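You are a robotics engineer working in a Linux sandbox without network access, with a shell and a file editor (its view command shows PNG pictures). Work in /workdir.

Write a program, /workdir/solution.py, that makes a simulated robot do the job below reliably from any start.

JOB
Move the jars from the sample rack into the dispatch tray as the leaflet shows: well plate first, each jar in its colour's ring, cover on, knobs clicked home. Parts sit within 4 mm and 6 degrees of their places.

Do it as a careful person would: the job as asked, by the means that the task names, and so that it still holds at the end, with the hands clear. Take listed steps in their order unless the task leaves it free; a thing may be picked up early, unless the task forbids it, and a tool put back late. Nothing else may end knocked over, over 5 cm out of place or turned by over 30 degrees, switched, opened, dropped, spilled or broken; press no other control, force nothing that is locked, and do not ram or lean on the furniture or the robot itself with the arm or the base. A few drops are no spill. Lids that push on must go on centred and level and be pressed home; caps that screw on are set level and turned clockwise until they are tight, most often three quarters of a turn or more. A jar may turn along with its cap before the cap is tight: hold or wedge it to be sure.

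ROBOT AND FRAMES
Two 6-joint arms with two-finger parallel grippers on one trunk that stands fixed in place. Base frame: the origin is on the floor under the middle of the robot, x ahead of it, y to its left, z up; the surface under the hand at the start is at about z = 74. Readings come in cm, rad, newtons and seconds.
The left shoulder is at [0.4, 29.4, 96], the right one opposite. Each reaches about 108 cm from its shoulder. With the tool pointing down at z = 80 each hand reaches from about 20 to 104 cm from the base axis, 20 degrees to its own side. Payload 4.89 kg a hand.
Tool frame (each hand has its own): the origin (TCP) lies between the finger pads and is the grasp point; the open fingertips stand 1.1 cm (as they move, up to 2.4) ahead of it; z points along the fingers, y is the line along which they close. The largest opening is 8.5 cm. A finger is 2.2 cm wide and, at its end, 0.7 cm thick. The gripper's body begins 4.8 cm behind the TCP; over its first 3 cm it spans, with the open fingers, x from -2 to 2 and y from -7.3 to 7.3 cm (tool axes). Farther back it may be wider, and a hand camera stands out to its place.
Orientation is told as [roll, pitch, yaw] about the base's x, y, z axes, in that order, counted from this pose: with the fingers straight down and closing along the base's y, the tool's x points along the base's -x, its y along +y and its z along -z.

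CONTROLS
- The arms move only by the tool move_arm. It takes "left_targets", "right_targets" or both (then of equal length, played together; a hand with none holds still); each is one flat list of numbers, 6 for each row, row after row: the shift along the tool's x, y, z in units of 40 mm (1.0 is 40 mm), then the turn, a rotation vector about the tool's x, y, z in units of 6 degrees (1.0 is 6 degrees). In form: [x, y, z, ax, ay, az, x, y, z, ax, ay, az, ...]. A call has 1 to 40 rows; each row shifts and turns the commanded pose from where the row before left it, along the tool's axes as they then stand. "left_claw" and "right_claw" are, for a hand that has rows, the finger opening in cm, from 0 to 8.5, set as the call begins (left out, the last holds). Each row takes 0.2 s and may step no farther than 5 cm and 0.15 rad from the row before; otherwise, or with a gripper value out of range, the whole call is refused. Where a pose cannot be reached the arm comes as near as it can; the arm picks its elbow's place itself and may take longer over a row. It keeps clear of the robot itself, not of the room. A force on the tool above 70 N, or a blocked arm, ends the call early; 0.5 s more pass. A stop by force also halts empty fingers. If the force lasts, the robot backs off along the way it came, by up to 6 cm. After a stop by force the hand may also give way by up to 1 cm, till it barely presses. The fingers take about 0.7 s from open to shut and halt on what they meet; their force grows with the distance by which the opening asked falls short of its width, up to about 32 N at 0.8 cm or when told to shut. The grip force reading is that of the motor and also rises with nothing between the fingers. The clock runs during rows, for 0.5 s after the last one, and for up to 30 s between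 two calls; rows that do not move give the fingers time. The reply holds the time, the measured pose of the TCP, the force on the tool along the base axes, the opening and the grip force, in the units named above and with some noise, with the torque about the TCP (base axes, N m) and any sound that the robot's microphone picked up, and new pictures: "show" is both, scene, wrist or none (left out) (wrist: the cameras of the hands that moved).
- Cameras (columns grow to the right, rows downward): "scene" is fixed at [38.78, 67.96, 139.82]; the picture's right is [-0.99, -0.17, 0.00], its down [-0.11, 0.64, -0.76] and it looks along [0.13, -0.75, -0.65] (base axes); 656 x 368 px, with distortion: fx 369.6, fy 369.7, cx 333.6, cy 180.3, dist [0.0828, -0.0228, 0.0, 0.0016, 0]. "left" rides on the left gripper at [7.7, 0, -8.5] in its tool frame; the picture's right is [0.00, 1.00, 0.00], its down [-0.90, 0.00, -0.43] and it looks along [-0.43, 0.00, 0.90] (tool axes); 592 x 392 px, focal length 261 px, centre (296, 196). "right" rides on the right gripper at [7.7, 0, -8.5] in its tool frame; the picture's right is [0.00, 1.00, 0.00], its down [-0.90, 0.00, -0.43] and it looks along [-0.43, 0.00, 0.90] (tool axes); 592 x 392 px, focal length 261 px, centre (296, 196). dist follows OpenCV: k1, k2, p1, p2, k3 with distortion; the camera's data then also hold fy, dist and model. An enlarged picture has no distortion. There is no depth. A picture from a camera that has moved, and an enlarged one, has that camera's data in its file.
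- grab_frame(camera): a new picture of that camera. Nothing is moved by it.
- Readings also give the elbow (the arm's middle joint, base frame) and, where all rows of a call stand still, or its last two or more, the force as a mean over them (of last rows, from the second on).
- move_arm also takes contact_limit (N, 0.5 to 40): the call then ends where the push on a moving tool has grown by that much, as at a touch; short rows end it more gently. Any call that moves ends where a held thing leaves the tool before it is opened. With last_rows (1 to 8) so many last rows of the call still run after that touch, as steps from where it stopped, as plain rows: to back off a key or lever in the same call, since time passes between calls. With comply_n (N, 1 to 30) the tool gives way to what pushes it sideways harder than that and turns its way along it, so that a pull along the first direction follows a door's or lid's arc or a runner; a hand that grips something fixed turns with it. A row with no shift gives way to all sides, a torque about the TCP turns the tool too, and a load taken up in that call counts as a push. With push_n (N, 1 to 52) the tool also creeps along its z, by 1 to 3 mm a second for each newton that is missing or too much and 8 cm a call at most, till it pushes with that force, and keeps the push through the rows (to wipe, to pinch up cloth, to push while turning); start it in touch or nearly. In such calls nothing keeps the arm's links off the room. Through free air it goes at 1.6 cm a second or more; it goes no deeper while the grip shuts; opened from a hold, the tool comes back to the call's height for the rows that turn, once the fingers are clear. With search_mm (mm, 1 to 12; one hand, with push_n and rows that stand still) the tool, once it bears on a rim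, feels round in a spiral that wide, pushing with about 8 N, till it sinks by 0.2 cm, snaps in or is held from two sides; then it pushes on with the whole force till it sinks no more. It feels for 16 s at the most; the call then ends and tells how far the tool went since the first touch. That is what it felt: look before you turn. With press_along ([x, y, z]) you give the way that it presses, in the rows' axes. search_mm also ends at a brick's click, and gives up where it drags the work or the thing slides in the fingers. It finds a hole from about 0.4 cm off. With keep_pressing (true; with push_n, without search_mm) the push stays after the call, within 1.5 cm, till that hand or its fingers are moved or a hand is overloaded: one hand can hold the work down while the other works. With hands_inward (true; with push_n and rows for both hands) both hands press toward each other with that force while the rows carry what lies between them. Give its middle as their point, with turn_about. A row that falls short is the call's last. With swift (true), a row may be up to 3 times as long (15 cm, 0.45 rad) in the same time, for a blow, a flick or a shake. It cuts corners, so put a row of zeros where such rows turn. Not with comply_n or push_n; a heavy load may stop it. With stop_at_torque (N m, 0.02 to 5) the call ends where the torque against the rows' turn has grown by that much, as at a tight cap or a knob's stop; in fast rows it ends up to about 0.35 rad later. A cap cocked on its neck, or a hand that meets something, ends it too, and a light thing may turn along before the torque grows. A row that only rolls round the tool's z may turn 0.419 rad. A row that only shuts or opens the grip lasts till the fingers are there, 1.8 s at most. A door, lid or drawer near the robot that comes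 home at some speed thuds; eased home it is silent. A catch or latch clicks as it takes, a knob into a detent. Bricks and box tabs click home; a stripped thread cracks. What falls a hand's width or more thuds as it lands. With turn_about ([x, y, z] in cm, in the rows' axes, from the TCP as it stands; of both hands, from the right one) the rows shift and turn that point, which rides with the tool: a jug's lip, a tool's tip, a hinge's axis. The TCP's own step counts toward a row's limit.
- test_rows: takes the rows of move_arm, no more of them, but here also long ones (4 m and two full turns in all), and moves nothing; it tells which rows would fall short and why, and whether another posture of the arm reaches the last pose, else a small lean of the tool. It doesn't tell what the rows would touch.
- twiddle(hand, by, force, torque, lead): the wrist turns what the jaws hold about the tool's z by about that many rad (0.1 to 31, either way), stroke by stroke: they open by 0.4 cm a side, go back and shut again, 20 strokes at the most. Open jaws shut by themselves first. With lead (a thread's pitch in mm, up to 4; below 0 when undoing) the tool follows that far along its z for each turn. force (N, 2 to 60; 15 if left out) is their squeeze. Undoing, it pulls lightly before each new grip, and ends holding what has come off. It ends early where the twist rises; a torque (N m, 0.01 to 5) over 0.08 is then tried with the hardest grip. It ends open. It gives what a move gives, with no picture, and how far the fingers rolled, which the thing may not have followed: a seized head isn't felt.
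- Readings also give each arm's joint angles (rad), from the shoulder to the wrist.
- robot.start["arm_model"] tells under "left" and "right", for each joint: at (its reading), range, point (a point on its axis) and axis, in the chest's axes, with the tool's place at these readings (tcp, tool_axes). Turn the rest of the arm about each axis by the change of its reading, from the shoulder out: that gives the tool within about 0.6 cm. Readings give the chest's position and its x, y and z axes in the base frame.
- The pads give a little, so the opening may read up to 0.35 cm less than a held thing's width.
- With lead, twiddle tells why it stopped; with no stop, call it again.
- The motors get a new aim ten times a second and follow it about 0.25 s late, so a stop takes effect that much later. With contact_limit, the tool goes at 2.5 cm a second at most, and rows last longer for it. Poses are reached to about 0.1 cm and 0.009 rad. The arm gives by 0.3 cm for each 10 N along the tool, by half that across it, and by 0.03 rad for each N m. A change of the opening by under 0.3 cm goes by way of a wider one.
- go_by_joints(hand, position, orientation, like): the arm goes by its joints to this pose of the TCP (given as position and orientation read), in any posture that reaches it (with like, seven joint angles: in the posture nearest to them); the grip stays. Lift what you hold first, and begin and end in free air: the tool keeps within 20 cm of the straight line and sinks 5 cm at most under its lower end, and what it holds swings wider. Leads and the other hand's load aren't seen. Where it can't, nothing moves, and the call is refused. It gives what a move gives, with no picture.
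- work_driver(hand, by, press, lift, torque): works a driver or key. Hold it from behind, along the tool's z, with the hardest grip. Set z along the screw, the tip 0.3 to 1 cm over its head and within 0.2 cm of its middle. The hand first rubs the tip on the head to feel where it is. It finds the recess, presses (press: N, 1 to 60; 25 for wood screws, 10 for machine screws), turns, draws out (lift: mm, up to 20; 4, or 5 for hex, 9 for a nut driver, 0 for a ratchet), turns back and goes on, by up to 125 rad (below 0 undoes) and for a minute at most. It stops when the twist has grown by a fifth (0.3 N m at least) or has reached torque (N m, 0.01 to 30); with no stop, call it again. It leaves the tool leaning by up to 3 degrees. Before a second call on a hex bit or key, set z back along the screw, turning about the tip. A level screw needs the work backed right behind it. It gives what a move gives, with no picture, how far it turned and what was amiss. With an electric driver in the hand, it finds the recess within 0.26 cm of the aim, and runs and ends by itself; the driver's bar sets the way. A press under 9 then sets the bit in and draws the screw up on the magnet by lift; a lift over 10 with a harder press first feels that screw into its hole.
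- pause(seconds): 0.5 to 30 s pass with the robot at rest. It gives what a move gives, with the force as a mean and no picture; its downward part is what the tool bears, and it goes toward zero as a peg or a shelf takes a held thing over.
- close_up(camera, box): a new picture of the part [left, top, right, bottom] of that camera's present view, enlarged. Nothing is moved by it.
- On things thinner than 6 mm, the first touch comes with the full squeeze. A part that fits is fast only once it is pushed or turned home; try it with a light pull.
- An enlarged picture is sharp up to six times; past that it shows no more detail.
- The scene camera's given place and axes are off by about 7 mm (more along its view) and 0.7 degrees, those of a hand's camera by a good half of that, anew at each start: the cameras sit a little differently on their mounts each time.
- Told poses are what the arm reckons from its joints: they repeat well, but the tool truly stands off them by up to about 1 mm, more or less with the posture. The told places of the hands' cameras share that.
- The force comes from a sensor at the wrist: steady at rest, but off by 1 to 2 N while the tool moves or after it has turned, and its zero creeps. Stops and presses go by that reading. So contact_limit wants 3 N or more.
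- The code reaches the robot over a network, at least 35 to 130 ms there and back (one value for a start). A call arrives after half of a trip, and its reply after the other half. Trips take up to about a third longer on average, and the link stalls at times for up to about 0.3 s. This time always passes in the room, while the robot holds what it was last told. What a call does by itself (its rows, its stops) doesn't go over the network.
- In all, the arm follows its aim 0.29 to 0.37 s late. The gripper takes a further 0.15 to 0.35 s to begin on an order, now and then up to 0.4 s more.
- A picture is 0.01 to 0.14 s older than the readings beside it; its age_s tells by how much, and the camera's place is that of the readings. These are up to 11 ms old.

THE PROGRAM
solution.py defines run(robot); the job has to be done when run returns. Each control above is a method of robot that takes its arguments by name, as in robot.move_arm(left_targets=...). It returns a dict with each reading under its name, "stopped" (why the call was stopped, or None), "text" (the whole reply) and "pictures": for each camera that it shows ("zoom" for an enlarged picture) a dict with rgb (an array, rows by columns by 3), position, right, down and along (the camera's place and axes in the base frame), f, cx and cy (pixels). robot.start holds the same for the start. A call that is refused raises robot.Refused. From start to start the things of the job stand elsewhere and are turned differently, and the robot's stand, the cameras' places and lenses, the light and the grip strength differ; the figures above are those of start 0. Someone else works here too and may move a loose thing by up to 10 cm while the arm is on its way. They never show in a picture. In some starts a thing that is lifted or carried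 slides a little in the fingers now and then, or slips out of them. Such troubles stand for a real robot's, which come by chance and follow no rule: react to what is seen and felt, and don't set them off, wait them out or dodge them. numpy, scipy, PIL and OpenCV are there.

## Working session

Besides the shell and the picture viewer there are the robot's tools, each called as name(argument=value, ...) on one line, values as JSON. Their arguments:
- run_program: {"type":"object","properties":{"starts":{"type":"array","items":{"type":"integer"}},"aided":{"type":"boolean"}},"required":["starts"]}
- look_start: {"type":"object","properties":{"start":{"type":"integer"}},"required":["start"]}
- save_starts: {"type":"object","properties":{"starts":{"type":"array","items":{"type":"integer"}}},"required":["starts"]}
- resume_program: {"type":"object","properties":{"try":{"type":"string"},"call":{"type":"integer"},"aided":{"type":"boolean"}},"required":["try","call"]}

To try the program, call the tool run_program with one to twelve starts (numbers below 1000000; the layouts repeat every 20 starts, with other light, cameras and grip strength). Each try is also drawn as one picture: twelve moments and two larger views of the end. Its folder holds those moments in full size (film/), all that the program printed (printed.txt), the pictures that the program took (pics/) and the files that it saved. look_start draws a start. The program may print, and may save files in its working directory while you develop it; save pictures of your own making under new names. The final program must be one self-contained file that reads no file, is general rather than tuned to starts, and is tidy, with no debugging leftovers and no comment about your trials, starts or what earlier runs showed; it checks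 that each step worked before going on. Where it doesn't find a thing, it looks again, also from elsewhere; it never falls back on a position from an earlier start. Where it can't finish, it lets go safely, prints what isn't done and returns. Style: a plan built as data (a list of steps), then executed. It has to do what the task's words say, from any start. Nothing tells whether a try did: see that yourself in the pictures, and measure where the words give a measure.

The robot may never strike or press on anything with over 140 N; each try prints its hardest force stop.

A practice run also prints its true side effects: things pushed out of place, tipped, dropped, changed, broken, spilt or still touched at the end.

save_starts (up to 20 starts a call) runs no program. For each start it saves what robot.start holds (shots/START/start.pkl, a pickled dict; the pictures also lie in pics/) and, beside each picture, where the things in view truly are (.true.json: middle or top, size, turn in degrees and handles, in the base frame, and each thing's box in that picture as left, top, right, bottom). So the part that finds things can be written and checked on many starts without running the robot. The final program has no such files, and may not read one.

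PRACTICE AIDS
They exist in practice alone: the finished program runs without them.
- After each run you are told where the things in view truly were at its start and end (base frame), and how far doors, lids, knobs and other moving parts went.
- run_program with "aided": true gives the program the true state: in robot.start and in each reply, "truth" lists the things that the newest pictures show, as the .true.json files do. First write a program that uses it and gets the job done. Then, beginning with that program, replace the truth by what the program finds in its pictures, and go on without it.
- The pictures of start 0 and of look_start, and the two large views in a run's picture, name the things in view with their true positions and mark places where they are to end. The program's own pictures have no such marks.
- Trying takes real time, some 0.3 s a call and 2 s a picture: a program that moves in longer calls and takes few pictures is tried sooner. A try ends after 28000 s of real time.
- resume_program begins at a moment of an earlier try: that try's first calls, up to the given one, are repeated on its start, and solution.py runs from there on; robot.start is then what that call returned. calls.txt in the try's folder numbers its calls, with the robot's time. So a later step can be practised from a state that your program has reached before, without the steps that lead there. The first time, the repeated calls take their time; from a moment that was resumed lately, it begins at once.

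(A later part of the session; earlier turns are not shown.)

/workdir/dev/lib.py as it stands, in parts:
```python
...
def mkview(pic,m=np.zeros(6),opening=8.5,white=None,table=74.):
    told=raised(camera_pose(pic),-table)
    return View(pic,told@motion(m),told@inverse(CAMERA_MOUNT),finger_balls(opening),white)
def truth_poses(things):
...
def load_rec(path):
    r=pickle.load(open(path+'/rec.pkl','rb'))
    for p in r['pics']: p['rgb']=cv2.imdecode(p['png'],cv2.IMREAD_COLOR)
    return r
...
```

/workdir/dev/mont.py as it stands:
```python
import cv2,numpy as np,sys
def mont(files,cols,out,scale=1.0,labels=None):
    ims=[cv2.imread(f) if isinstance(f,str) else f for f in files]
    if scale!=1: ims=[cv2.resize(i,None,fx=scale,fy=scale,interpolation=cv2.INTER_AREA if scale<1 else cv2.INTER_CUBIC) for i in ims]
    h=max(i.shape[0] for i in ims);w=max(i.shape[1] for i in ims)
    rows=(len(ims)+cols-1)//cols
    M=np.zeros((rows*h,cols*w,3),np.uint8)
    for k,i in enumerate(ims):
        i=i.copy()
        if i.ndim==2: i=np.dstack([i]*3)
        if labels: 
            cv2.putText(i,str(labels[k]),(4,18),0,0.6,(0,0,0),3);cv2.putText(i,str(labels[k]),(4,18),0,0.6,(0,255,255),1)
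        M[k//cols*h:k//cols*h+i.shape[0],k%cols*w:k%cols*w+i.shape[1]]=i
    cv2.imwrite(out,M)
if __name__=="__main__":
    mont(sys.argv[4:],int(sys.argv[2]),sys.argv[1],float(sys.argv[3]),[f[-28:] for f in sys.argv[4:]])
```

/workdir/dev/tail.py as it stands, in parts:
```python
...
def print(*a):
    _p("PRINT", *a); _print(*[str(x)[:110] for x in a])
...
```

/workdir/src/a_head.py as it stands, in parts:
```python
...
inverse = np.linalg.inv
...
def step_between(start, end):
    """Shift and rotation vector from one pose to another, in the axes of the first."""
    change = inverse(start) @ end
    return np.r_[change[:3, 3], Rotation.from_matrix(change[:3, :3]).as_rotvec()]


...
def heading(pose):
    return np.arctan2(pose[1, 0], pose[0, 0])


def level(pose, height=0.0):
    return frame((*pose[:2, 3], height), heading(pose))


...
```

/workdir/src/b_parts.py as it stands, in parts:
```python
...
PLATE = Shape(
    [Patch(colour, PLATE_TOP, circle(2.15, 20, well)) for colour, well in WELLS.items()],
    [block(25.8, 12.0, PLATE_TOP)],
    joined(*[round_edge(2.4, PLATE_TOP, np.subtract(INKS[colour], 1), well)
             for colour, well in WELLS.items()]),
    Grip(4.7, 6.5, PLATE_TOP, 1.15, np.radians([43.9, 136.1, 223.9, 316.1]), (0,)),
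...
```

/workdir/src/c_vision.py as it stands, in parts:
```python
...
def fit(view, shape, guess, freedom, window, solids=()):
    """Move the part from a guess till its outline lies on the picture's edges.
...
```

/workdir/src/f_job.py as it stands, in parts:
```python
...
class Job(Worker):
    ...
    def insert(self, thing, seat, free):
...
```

```bash
cd /workdir; grep -v "TRUE" runs/007_start4/log.txt | cut -c1-230 | sed -n 1,125p
```

```text
PRINT == find the tray and the well plate
  #1 t1.2 left 2  [56.27, 36.07, 109.44] [0.0, 0.0, 0.0] F [-0.2, 0.2, -0.1] w 8.5 0.0  
  #2 t2.8 right 4  [61.45, -15.06, 108.08] [0.0, 0.0, 0.0] F [-0.4, -0.2, -0.3] w 8.5 0.1  
> survey ((left),(dispatch tray,well plate))
    #3 t7.5 right 19  [36.01, -55.98, 108.04] [0.0, 0.0, 0.0] F [0.6, 0.3, 0.0] w 8.5 0.0  
    #4 t10.1 left 9  [39.98, 28.04, 108.02] [0.0, 0.0, 0.0] F [0.2, 0.2, 0.4] w 8.5 0.0  
    #6 t13.3 left 11  [61.99, 30.04, 107.94] [0.0, 0.0, 0.0] F [-0.4, 0.7, -0.1] w 8.5 0.1  
    #8 t16.1 left 9  [76.04, 19.98, 107.93] [0.0, 0.0, 0.0] F [0.1, 0.2, 0.0] w 8.5 0.1  
    #10 t19.5 left 12  [58.01, 2.04, 107.96] [0.0, 0.0, 0.0] F [0.2, 0.4, 0.0] w 8.5 0.1  
    #12 t22.7 left 11  [36.0, 0.02, 107.99] [0.0, 0.0, 0.0] F [0.3, 0.3, 0.2] w 8.5 0.0  
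  > take_stock ((view#5,view#7,view#9,view#11,view#13),(leaflet,dispatch tray,well plate,cover,sample rack,red jar,orange jar,yellow jar,green jar,blue jar,purple jar,pink jar,black jar,knob,knob))
  < take_stock  -> (leaflet,dispatch tray,well plate,cover,sample rack,red jar,orange jar,yellow jar,green jar,blue jar,purple jar,pink jar,black jar,knob,knob)
       leaflet [77.03 28.46 0.00 | r0.0 p0.0 y-90.5] 
       dispatch tray [52.58 23.98 0.00 | r0.0 p0.0 y-87.0] truth-est [-0.38  0.42  0.  ]
       well plate [56.44 45.93 0.00 | r0.0 p0.0 y0.7] truth-est [-0.243  0.567  0.   ]
       cover [68.95 21.05 0.00 | r0.0 p0.0 y98.1] truth-est [-0.348  0.445  0.   ]
       sample rack [61.64 -0.41 0.00 | r0.0 p0.0 y0.0] truth-est [-0.142  0.413  0.   ]
       red jar [29.60 7.84 0.00 | r0.0 p0.0 y-0.0] truth-est [-0.301  0.66   0.   ]
       orange jar [79.61 -0.77 0.00 | r0.0 p0.0 y0.0] truth-est [-0.214  0.07   0.   ]
       yellow jar [70.16 2.39 0.00 | r0.0 p0.0 y0.0] truth-est [-0.363  0.406  0.4  ]
       green jar [39.42 -0.43 0.00 | r0.0 p0.0 y0.0] truth-est [-0.116  0.432  0.   ]
       blue jar [63.10 -11.10 0.00 | r0.0 p0.0 y0.0] truth-est [-0.196  0.196  0.   ]
       purple jar [64.73 2.36 0.00 | r0.0 p0.0 y-0.0] truth-est [-0.425  0.437  0.4  ]
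       pink jar [71.83 -10.14 0.00 | r0.0 p0.0 y0.0] truth-est [0.071 0.139 0.   ]
       black jar [41.19 6.19 0.00 | r0.0 p0.0 y-0.0] truth-est [-0.086  0.609  0.   ]
       knob [39.76 22.03 0.00 | r0.0 p0.0 y0.0] truth-est [-0.257  0.368  0.   ]
       knob [38.97 15.53 0.00 | r0.0 p0.0 y0.0] truth-est [-0.273  0.273  0.   ]
< survey  -> (view#5,view#7,view#9,view#11,view#13)
> calibrate (left)
    #14 t51.2 left 31  [68.38, 36.14, 100.0] [-0.004, -0.35, -2.618] F [-0.5, -3.2, 3.5] w 8.5 0.2  
    fit view#15 Fit([55.48 46.58 -0.65 | r0.0 p0.3 y0.7] sup 0.91 shown 1.00 doubt 0.084) moved [-0.446  0.107 -0.651  0.001  0.005 -0.002]
    #16 t55.5 left 15  [41.94, 51.31, 100.03] [0.0, -0.349, -1.574] F [-0.1, -2.1, 2.2] w 8.5 0.1  
    fit view#17 Fit([55.80 46.00 -0.66 | r0.1 p0.0 y0.8] sup 0.93 shown 1.00 doubt 0.063) moved [ 0.262 -0.322 -0.658  0.001  0.    -0.001]
    #18 t59.2 left 12  [50.21, 30.68, 95.0] [-0.002, 0.3, -1.046] F [-0.4, -1.2, 2.4] w 8.5 0.1  
    fit view#19 Fit([55.80 46.24 -0.84 | r-0.3 p-0.0 y0.7] sup 0.96 shown 1.00 doubt 0.039) moved [ 0.231  0.317 -0.844 -0.006 -0.001 -0.002]
    #20 t65.8 left 26  [57.67, 48.0, 88.96] [-0.005, -0.002, 1.049] F [0.0, 1.1, -1.8] w 8.5 0.0  
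    fit view#21 Fit([56.83 46.51 -0.77 | r-0.2 p-0.1 y0.7] sup 1.00 shown 1.00 doubt 0.016) moved [ 0.093  0.157 -0.771 -0.003 -0.002 -0.002]
    #22 t71.1 left 20  [41.34, 39.7, 95.02] [0.0, 0.302, 2.62] F [-0.8, 2.7, -3.6] w 8.5 0.0  
    fit view#23 Fit([56.44 46.94 -0.85 | r-0.2 p-0.2 y0.7] sup 0.96 shown 1.00 doubt 0.041) moved [ 0.299  0.284 -0.85  -0.003 -0.003 -0.002]
    #24 t75.0 left 13  [61.86, 60.63, 100.03] [0.002, -0.352, 3.136] F [0.6, 2.9, -3.3] w 8.5 0.0  
    fit view#25 Fit([55.78 46.90 -0.64 | r0.2 p0.2 y0.6] sup 0.94 shown 1.00 doubt 0.068) moved [-0.292 -0.288 -0.641  0.003  0.003 -0.003]
   mount [ 0.504 -0.063 -0.867 -0.005 -0.002  0.004] table 74.03398652244833 [56.25 46.46 0.00 | r0.0 p0.0 y0.5]
> take_stock ((view#5,view#7,view#9,view#11,view#13),(leaflet,dispatch tray,cover,sample rack,red jar,orange jar,yellow jar,green jar,blue jar,purple jar,pink jar,black jar,knob,knob))
< take_stock  -> (leaflet,dispatch tray,cover,sample rack,red jar,orange jar,yellow jar,green jar,blue jar,purple jar,pink jar,black jar,knob,knob)
       leaflet [77.04 29.13 0.00 | r0.0 p0.0 y-90.6] truth-est [ 9.263 -0.13   0.   ]
       dispatch tray [52.34 24.38 0.00 | r0.0 p0.0 y-87.2] truth-est [-0.141  0.017  0.   ]
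       cover [68.69 21.49 0.00 | r0.0 p0.0 y97.8] truth-est [-0.085  0.015  0.   ]
       sample rack [61.66 0.00 0.00 | r0.0 p0.0 y0.2] 
       red jar [29.42 8.48 0.00 | r0.0 p0.0 y-0.0] truth-est [-0.12   0.017  0.   ]
       orange jar [79.51 -0.76 0.00 | r0.0 p0.0 y0.0] truth-est [-0.107  0.06   0.   ]
       yellow jar [69.87 2.54 0.00 | r0.0 p0.0 y0.0] truth-est [-0.071  0.263  0.4  ]
       green jar [39.40 0.00 0.00 | r0.0 p0.0 y-0.0] truth-est [-0.099 -0.004  0.   ]
       blue jar [63.06 -10.94 0.00 | r0.0 p0.0 y0.0] truth-est [-0.158  0.037  0.   ]
       purple jar [64.33 2.55 0.00 | r0.0 p0.0 y-0.0] truth-est [-0.029  0.255  0.4  ]
       pink jar [72.00 -10.02 0.00 | r0.0 p0.0 y0.0] truth-est [-0.102  0.015  0.   ]
       black jar [41.24 6.76 0.00 | r0.0 p0.0 y-0.0] truth-est [-0.141  0.044  0.   ]
       knob [39.64 22.38 0.00 | r0.0 p0.0 y0.0] truth-est [-0.141  0.018  0.   ]
       knob [38.81 15.76 0.00 | r0.0 p0.0 y0.0] truth-est [-0.111  0.039  0.   ]
PRINT == set the well plate into the tray
> insert (well plate,7.50)
  > fetch (well plate,[52.34 24.38 0.40 | r0.0 p0.0 y-87.2])
    < grasp_for (left,well plate) -> ([56.25 46.46 2.42 | r0.0 p0.0 y136.6],0.26)
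    < delivery_for (left,well plate,[-0.00 0.00 2.42 | r0.0 p0.0 y136.1],[52.34 24.38 0.40 | r0.0 p0.0 y-87.2]) -> ([52.34 24.38 2.82 | r0.0 p0.0 y48.9],0.32)
    > pick (left,well plate)
      < grasp_for (left,well plate) -> ([56.25 46.46 2.42 | r0.0 p0.0 y136.6],0.26)
        #26 t89.5 left 2 {'left_claw': 6.5} [61.86, 60.61, 100.05] [0.002, -0.351, -3.141] F [0.2, 3.0, -3.2] w 6.51 0.1  
        #27 t92.8 left 12  [56.28, 46.37, 83.54] [0.004, -0.004, 2.384] F [0.2, 2.7, -3.4] w 6.51 0.1  
          fit view#28 Fit([56.28 46.41 -0.00 | r0.0 p0.0 y0.4] sup 1.00 shown 0.92 doubt 0.011) moved [ 0.027 -0.044 -0.     0.     0.    -0.   ]
      < measure (left,view#28,well plate) -> [56.28 46.41 -0.00 | r0.0 p0.0 y0.4]
      < grasp_for (left,well plate) -> ([56.28 46.41 2.42 | r-0.0 p-0.0 y136.5],0.09)
        #29 t95.3 left 6  [56.27, 46.39, 78.56] [-0.003, 0.004, 2.384] F [-0.2, 3.1, -3.1] w 6.51 0.1  
        #30 t97.3 left 6 {'contact_limit': 5} [56.27, 46.41, 76.41] [-0.003, 0.004, 2.384] F [0.2, -0.7, 0.3] w 6.51 0.1  
        #31 t98.9 left 2 {'left_claw': 3.5} [56.27, 46.41, 76.44] [-0.003, 0.004, 2.384] F [0.6, 0.1, -0.1] w 4.55 38.7  
        #32 t100.7 left 5  [56.26, 46.4, 78.95] [-0.003, 0.004, 2.384] F [0.1, 0.1, -3.7] w 4.55 38.8  
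      > check_grip (left)
          fit view#33 Fit([56.40 46.32 2.51 | r0.2 p0.2 y0.4] sup 0.98 shown 0.77 doubt 0.010) moved [ 0.131 -0.081 -0.005  0.003  0.004 -0.001]
      < check_grip  -> 0.14
   hold [0.122 0.031 2.361] [ 0.01  -0.001 -1.   ] width 4.55
  < fetch  -> left
  > line_up (left)
    < delivery_for (left,well plate,[0.12 0.03 2.36 | r-0.3 p0.5 y136.3],[52.34 24.38 0.40 | r0.0 p0.0 y-87.2]) -> ([52.46 24.47 2.76 | r-0.1 p0.6 y49.1],0.17)
    > locate_tray (left,False)
      > look_at (left,dispatch tray)
          #34 t110.5 left 28  [59.26, 9.25, 102.7] [0.003, -0.349, 0.817] F [1.1, -1.4, -1.4] w 4.55 38.8  
      < look_at  -> view#35
          fit view#35 Fit([52.28 24.40 -0.00 | r0.0 p-0.0 y-87.2] sup 0.91 shown 0.79 doubt 0.040) moved [-0.016 -0.056 -0.     0.    -0.    -0.   ]
      < measure (left,view#35,dispatch tray) -> [52.28 24.40 -0.00 | r0.0 p-0.0 y-87.2]
    < locate_tray  -> view#35
    < delivery_for (left,well plate,[0.12 0.03 2.36 | r-0.3 p0.5 y136.3],[52.28 24.40 0.40 | r0.0 p-0.0 y-87.2]) -> ([52.40 24.49 2.76 | r-0.1 p0.6 y49.1],0.19)
      #36 t114.6 left 13  [52.47, 24.45, 85.56] [0.002, 0.012, 0.854] F [0.6, -1.9, -1.5] w 4.55 38.8  
    > check_grip (left)
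        fit view#37 Fit([52.43 24.40 9.12 | r-0.2 p-0.1 y-87.3] sup 0.98 shown 0.77 doubt 0.010) moved [-0.04   0.092 -0.044  0.    -0.003  0.001]
    < check_grip  -> 0.00
   hold [0.124 0.03  2.362] [ 0.01  -0.001 -1.   ] width 4.55
    < delivery_for (left,well plate,[0.12 0.03 2.36 | r-0.3 p0.5 y136.3],[52.28 24.40 0.40 | r0.0 p-0.0 y-87.2]) -> ([52.40 24.49 2.76 | r-0.1 p0.6 y49.1],0.05)
      #38 t116.1 left 2  [52.47, 24.44, 85.56] [0.002, 0.012, 0.854] F [0.3, -2.0, -1.2] w 4.55 39.1  
  < line_up  -> [52.40 24.49 2.76 | r-0.1 p0.6 y49.1]
    #39 t117.5 left 3  [52.49, 24.44, 84.33] [0.002, 0.012, 0.854] F [0.6, -1.5, -1.3] w 4.55 38.7  
    #40 t119.5 left 19 {'contact_limit': 6} [52.49, 24.43, 82.29] [0.002, 0.01, 0.854] F [0.0, -0.6, -2.6] w 4.55 38.9 STOP stopped in row 7 (left hand): the force on the tool changed by as much as was asked; the commanded pose no
PRINT short well plate 5.494937705580829
  > check_grip (left)
      fit view#41 Fit([52.44 24.41 5.84 | r-0.2 p-0.0 y-87.4] sup 0.98 shown 0.76 doubt 0.010) moved [-0.068  0.077 -0.05  -0.001 -0.003  0.001]
  < check_grip  -> 0.00
   hold [0.124 0.031 2.363] [ 0.01  -0.001 -1.   ] width 4.55
PRINT seated [ 0.057  0.079  5.495 -0.002  0.003 -0.003]
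  > let_go (left)
      #42 t121.4 left 2 {'left_claw': 6.5} [52.49, 24.44, 82.29] [0.002, 0.012, 0.854] F [0.1, -0.4, 0.0] w 6.51 0.0  
      #43 t123.6 left 7  [52.46, 24.44, 87.3] [0.002, 0.012, 0.854] F [-0.3, -0.1, -0.1] w 6.51 0.0  
  > locate_tray (left,False)
    > look_at (left,dispatch tray)
        #44 t125.5 left 5  [53.37, 26.05, 91.58] [-0.007, 0.004, 0.854] F [-0.1, -0.4, -0.4] w 6.51 0.1  
    < look_at  -> view#45
        fit view#45 Fit([52.22 24.41 -0.00 | r0.0 p-0.0 y-87.3] sup 0.97 shown 0.85 doubt 0.025) moved [-0.013 -0.059  0.     0.     0.    -0.001]
    < measure (left,view#45,dispatch tray) -> None
    > find (left,dispatch tray)
      > look_at (left,dispatch tray,(40,32))
          #46 t127.8 left 6  [52.09, 24.51, 99.6] [-0.002, 0.0, 0.854] F [-0.2, 0.1, -0.2] w 6.51 0.0  
      < look_at  -> view#47
      > take_stock ((view#47),(dispatch tray),())
      < take_stock  -> ()
      > survey ((left),(dispatch tray))
          #48 t131.8 left 12  [39.91, 28.0, 107.97] [0.003, -0.003, 0.001] F [-0.1, -1.1, 1.1] w 6.51 0.0  
          #50 t135.1 left 11  [61.96, 30.1, 108.0] [-0.002, -0.005, 0.002] F [-0.1, -1.5, 1.3] w 6.51 0.0  
          #52 t137.9 left 9  [76.0, 20.03, 108.05] [0.0, -0.002, 0.002] F [-0.4, -1.4, 1.6] w 6.51 0.0  
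          #54 t141.3 left 12  [57.96, 1.98, 108.06] [0.0, -0.002, 0.002] F [0.0, -0.7, 1.4] w 6.51 0.0  
```

View /workdir/runs/007_start4/film.png

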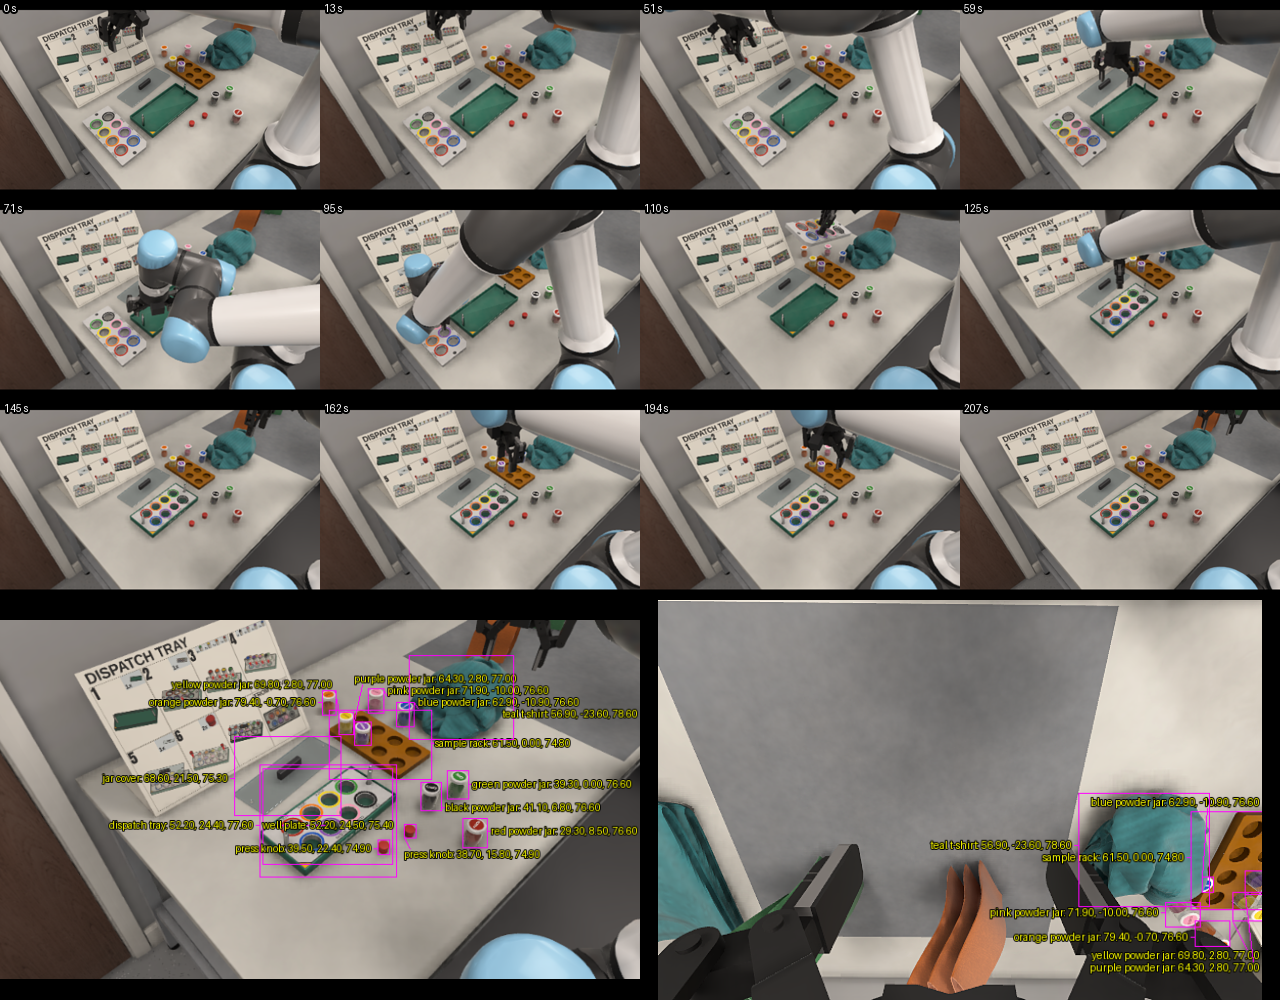

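```bash
cd /workdir && grep -E "TRUE (well|disp)|STOP" runs/007_start4/log.txt | cut -c1-420; python3 - <<'EOF'
import sys; sys.path.insert(0,'dev')
from lib import *
r=load_rec('runs/007_start4')
mont([p['rgb'][...,::-1].copy() for p in r['pics'] if p['n'] in (28,33,35,37,41,45)],3,'view/a.png',1)
print([t for t in r['pics'][-1]['truth'] if 'plate' in t['name'] or 'tray' in t['name']])
EOF
```

```text
            TRUE well plate [56.3, 46.4, 74.7] yaw 0.0 tilt 0 in tool [ 0.02 -0.01  1.74]
            TRUE well plate [56.3, 46.4, 77.2] yaw 0.0 tilt 0 in tool [ 0.02 -0.02  1.75]
              TRUE well plate [59.7, 9.7, 101.1] yaw -88.0 tilt 20 in tool [-0.04 -0.02  1.72]
          TRUE well plate [52.5, 24.4, 83.8] yaw -87.0 tilt 0 in tool [-0.   -0.06  1.76]
        TRUE well plate [52.5, 24.4, 82.6] yaw -87.0 tilt 0 in tool [ 0.   -0.04  1.73]
    #40 t119.5 left 19 {'contact_limit': 6} [52.49, 24.43, 82.29] [0.002, 0.01, 0.854] F [0.0, -0.6, -2.6] w 4.55 38.9 STOP stopped in row 7 (left hand): the force on the tool changed by as much as was asked; the commanded pose now lies on the row's line, as far along as the tool got ["stopped in row 7 (left hand): the force on the tool changed by as much as was asked; the commanded pose now lies on the row's line, a
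        TRUE well plate [52.5, 24.4, 80.6] yaw -87.0 tilt 1 in tool [-0.   -0.03  1.69]
          TRUE well plate [52.5, 24.4, 80.6] yaw -87.0 tilt 0 in tool 
          TRUE well plate [52.2, 24.5, 75.4] yaw -87.0 tilt 0 in tool [0.06 0.24 6.89]
[{'name': 'dispatch tray', 'centre': [52.2, 24.4, 77.6], 'size': [26.8, 13.0, 7.2], 'yaw': -87.0, 'tilt': 0, 'foot_top_z': [74.0, 81.2]}, {'name': 'well plate', 'centre': [52.2, 24.5, 75.4], 'size': [25.8, 12.0, 1.4], 'yaw': -87.0, 'tilt': 0, 'foot_top_z': [74.7, 76.1]}]
```

View /workdir/view/a.png

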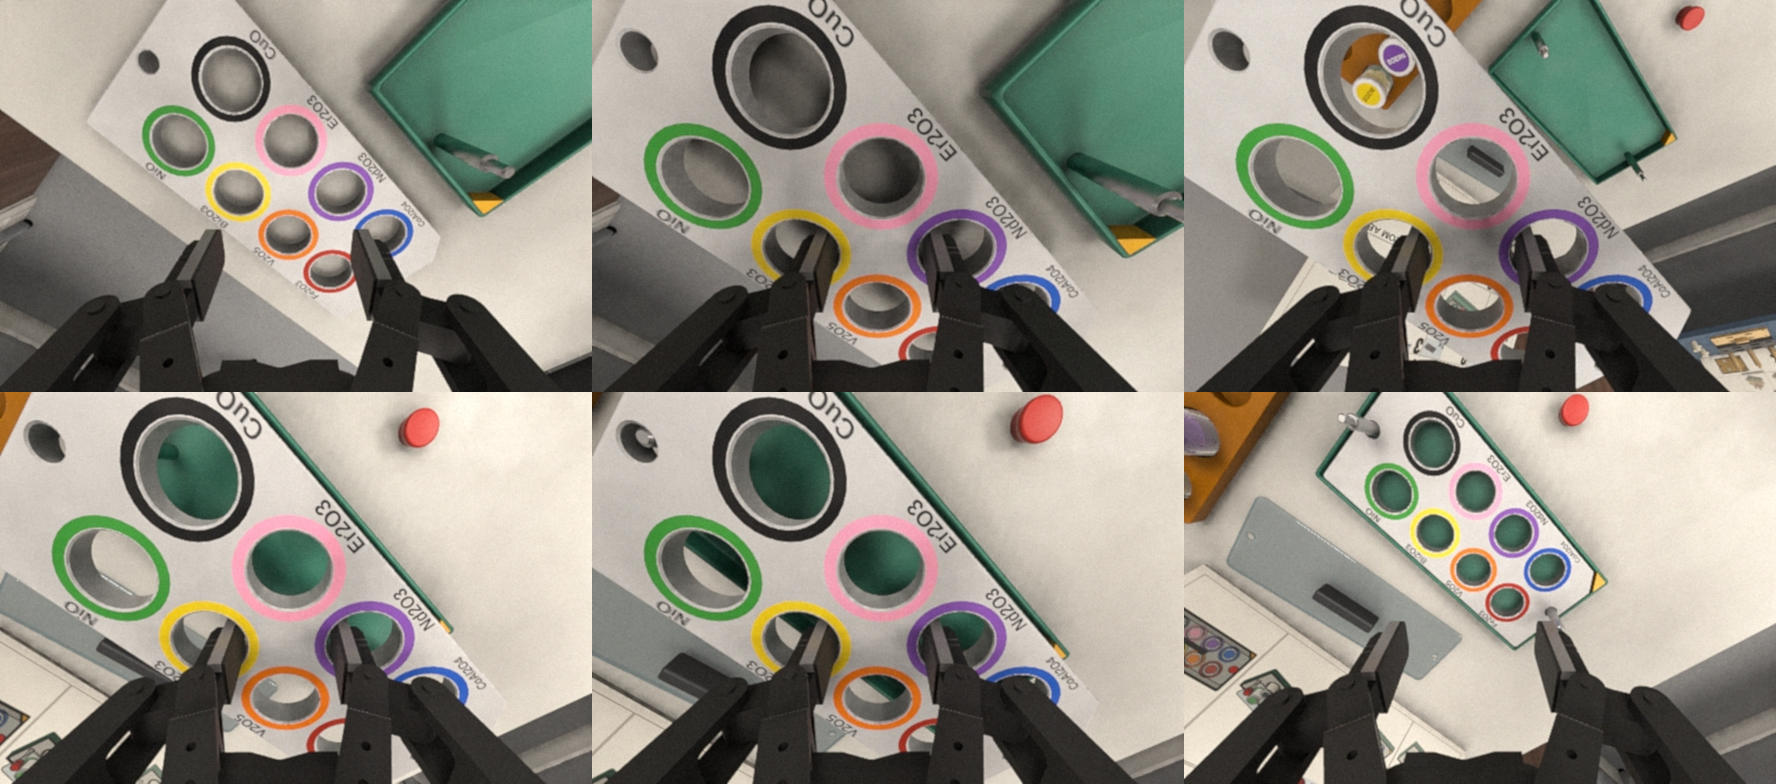

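```bash
cd /workdir && cat > dev/d4.py <<'EOF'
from lib import *
r=load_rec('runs/007_start4')
M,tab=r['cal']['left']; m=step_between(np.eye(4),M)
for p in r['pics']:
    if p['n'] not in (5,7,15,17,19,21,23,25,28,45,47): continue
    v=mkview(p,m,p['width'],table=tab)
    g=truth_poses(p['truth'])['plate'][0]
    f=fit(v,PLATE,g,[1,1,1,.1,.1,.1],0.35)
    tilt=v.tool[:3,:3].T@Rotation.from_matrix((f.pose@inverse(level(f.pose)))[:3,:3]).as_rotvec()
    print(p['n'],'eye',v.eye,'pos',f.pose[:3,3],'yaw %.2f'%np.degrees(heading(f.pose)),'normal',f.pose[:2,2],'tilt in tool',tilt,'sup %.2f'%f.support,p.get('age_s'))
EOF
python3 dev/d4.py
```

```text
5 eye [31.989 28.594 43.201] pos [56.282 46.431  0.048] yaw 0.50 normal [-0.005  0.003] tilt in tool [ 0.003 -0.005  0.   ] sup 0.85 0.034
7 eye [53.959 30.575 43.131] pos [56.305 46.423 -0.088] yaw 0.37 normal [-0.009  0.005] tilt in tool [ 0.005 -0.009  0.   ] sup 0.88 0.041
15 eye [78.098 41.126 31.796] pos [56.205 46.454 -0.08 ] yaw 0.44 normal [0.009 0.003] tilt in tool [ 0.002 -0.01  -0.001] sup 0.91 0.035
17 eye [42.555 62.153 31.887] pos [56.283 46.436 -0.039] yaw 0.53 normal [-0.001  0.004] tilt in tool [-0.001 -0.004  0.   ] sup 0.93 0.04
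19 eye [48.212 35.329 32.183] pos [56.23  46.465 -0.084] yaw 0.45 normal [-0.002  0.011] tilt in tool [ 0.003 -0.011  0.001] sup 0.96 0.028
21 eye [53.264 41.31  24.118] pos [56.259 46.484 -0.024] yaw 0.46 normal [-0.005 -0.001] tilt in tool [ 0.004 -0.003  0.   ] sup 1.00 0.027
23 eye [45.521 36.821 32.186] pos [56.279 46.491 -0.042] yaw 0.44 normal [ 0.    -0.001] tilt in tool [ 0.001 -0.001  0.   ] sup 0.96 0.048
25 eye [72.742 60.106 31.869] pos [56.22  46.417 -0.018] yaw 0.37 normal [ 0.009 -0.002] tilt in tool [ 0.002 -0.009 -0.001] sup 0.94 0.031
28 eye [61.93  40.499 18.673] pos [56.273 46.424 -0.03 ] yaw 0.46 normal [ 0.002 -0.003] tilt in tool [ 0.001 -0.004 -0.   ] sup 1.00 0.05
45 eye [47.695 20.403 26.779] pos [52.283 24.499  0.664] yaw -87.24 normal [-0.004 -0.001] tilt in tool [ 0.002 -0.003  0.   ] sup 1.00 0.03
47 eye [46.446 18.819 34.76 ] pos [52.314 24.498  0.67 ] yaw -87.20 normal [-0.005 -0.003] tilt in tool [ 0.002 -0.005  0.   ] sup 0.96 0.04
```

```bash
cd /workdir && sed -n 36,43p runs/007_start4/calls.txt | cut -c1-150; cat > solution.py <<'EOF'
import numpy as np
def run(robot):
    def go(rows,**k):
        r=robot.move_arm(left_targets=list(np.ravel(rows).astype(float)),**k)
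        extra=[l for l in r["text"].split("\n") if not l.startswith(("left_", "right_", "chest", "time_s"))]
        print(r['time_s'],k,r['left_position'],r['left_orientation'],r['left_force'],r['left_ft_torque'],r['stopped'],extra,[(t['centre'],t['tilt']) for t in r['truth'] if 'plate' in t['name'] or 'tray' in t['name']])
    print(list(robot.start.keys()))
    go([[0]*6]*2,push_n=8,search_mm=3)
    go([[0,0,0.11,0,0,0]]*13,contact_limit=6)
    go([[0]*6]*3,push_n=10)
    go([[0]*6]*2)
    robot.grab_frame(camera='left')
EOF
```

```text
36 114.6 s move_arm
37 114.8 s grab_frame
38 116.1 s move_arm
39 117.5 s move_arm
40 119.5 s move_arm
41 119.7 s grab_frame
42 121.4 s move_arm
43 123.6 s move_arm
```

resume_program(try="007_start4", call=40, aided=true)

```text
start 4: the program ran to its end; ended at 132 s after 5 calls; force stops 0; side effects: jt plate is still touched; picture: runs/008_start4/film.png
truly, at the start (base frame, cm): dispatch tray middle [52.2, 24.4, 77.6], turned -87.0 degrees; well plate middle [56.2, 46.5, 74.7], turned 0.0 degrees; red powder jar middle [29.3, 8.5, 76.6], turned -84.0 degrees; orange powder jar middle [79.4, -0.7, 76.6], turned 83.0 degrees; yellow powder jar middle [69.8, 2.8, 77.0], turned 1.0 degrees; green powder jar middle [39.3, 0.0, 76.6], turned 171.0 degrees; blue powder jar middle [62.9, -10.9, 76.6], turned -91.0 degrees; purple powder jar middle [64.3, 2.8, 77.0], turned -22.0 degrees; pink powder jar middle [71.9, -10.0, 76.6], turned -171.0 degrees; black powder jar middle [41.1, 6.8, 76.6], turned -151.0 degrees; jar cover middle [68.6, 21.5, 75.3], turned -82.0 degrees; press knob middle [39.5, 22.4, 74.9], turned -49.0 degrees; press knob middle [38.7, 15.8, 74.9], turned -108.0 degrees; teal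 t-shirt middle [56.9, -23.6, 78.6], its own corners (two of the hem, then the upper outer ends) [[66.7, -27.9, 74.2], [63.5, -26.0, 74.1], [66.5, -19.6, 77.1], [66.5, -21.1, 74.4]], the middle of its top edge [51.0, -21.5, 81.9], 12% lying open; sample rack middle [61.5, 0.0, 74.8], turned 0.0 degrees; leaflet middle [86.3, 29.0, 87.3], turned -90.0 degrees
truly, at the end (base frame, cm): dispatch tray middle [52.3, 24.3, 77.6], turned -87.0 degrees; well plate middle [52.4, 24.3, 75.4], turned -87.0 degrees; red powder jar middle [29.3, 8.5, 76.6], turned -84.0 degrees; orange powder jar middle [79.4, -0.7, 76.6], turned 83.0 degrees; yellow powder jar middle [69.8, 2.8, 77.0], turned 1.0 degrees; green powder jar middle [39.3, 0.0, 76.6], turned 171.0 degrees; blue powder jar middle [62.9, -10.9, 76.6], turned -91.0 degrees; purple powder jar middle [64.3, 2.8, 77.0], turned -22.0 degrees; pink powder jar middle [71.9, -10.0, 76.6], turned -171.0 degrees; black powder jar middle [41.1, 6.8, 76.6], turned -151.0 degrees; jar cover middle [68.6, 21.5, 75.3], turned -82.0 degrees; press knob middle [39.5, 22.4, 74.9], turned -49.0 degrees; press knob middle [38.7, 15.8, 74.9], turned -108.0 degrees; sample rack middle [61.5, 0.0, 74.8], turned 0.0 degrees; leaflet middle [86.3, 29.0, 87.3], turned -90.0 degrees
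['stopped', 'text', 'time_s', 'left_position', 'left_orientation', 'left_force', 'left_ft_torque', 'left_gripper_width', 'left_gripper_force', 'left_joint angles', 'left_elbow', 'right_position', 'right_orientation', 'right_force', 'right_ft_torque', 'right_gripper_width', 'right_gripper_force', 'right_joint angles', 'right_elbow', "left joints allow a turn about the tool's z of", 'chest position', 'chest axes', 'stopped in row 7 (left hand)', 'truth', 'pictures', 'arm_model']
127.8 {'push_n': 8, 'search_mm': 3} [52.28, 24.3, 77.14] [-0.009, 0.004, 0.856] [0.2, 0.2, -2.8] [-0.01, 0.0, -0.01] stopped in row 2 (left hand): it sank and bears again, or is held from two sides; the commanded pose is now the measured one ["left joints allow a turn about the tool's z of: [3.84, -2.094]", 'the left tool went since the first touch: [-0.21, -0.16, -5.15]', 'stopped in row 2 (left hand): it sank and bears again, or is held from two sides; the commanded pose is now the measured one'] [([52.3, 24.4, 77.6], 0), ([52.3, 24.3, 75.4], 0)]
129.0 {'contact_limit': 6} [52.32, 24.29, 77.13] [-0.009, 0.004, 0.856] [-0.3, 0.1, -2.1] [-0.14, -0.09, -0.01] stopped in row 3 (left hand): the force on the tool changed by as much as was asked; the commanded pose now lies on the row's line, as far along as the tool got ["left joints allow a turn about the tool's z of: [3.84, -2.094]", "stopped in row 3 (left hand): the force on the tool changed by as much as was asked; the commanded pose now lies on the row's line, as far along as the tool got"] [([52.3, 24.4, 77.6], 0), ([52.3, 24.3, 75.4], 0)]
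130.4 {'push_n': 10} [52.4, 24.29, 77.1] [-0.01, 0.003, 0.853] [-3.7, 1.7, 5.7] [-0.39, -0.36, -0.32] None ["left joints allow a turn about the tool's z of: [3.84, -2.094]"] [([52.3, 24.4, 77.6], 0), ([52.4, 24.3, 75.4], 0)]
131.6 {} [52.4, 24.29, 77.1] [-0.011, 0.002, 0.855] [0.3, 0.6, 4.4] [0.08, -0.46, 0.03] None ["left joints allow a turn about the tool's z of: [3.84, -2.094]"] [([52.3, 24.3, 77.6], 0), ([52.4, 24.3, 75.4], 0)]
```

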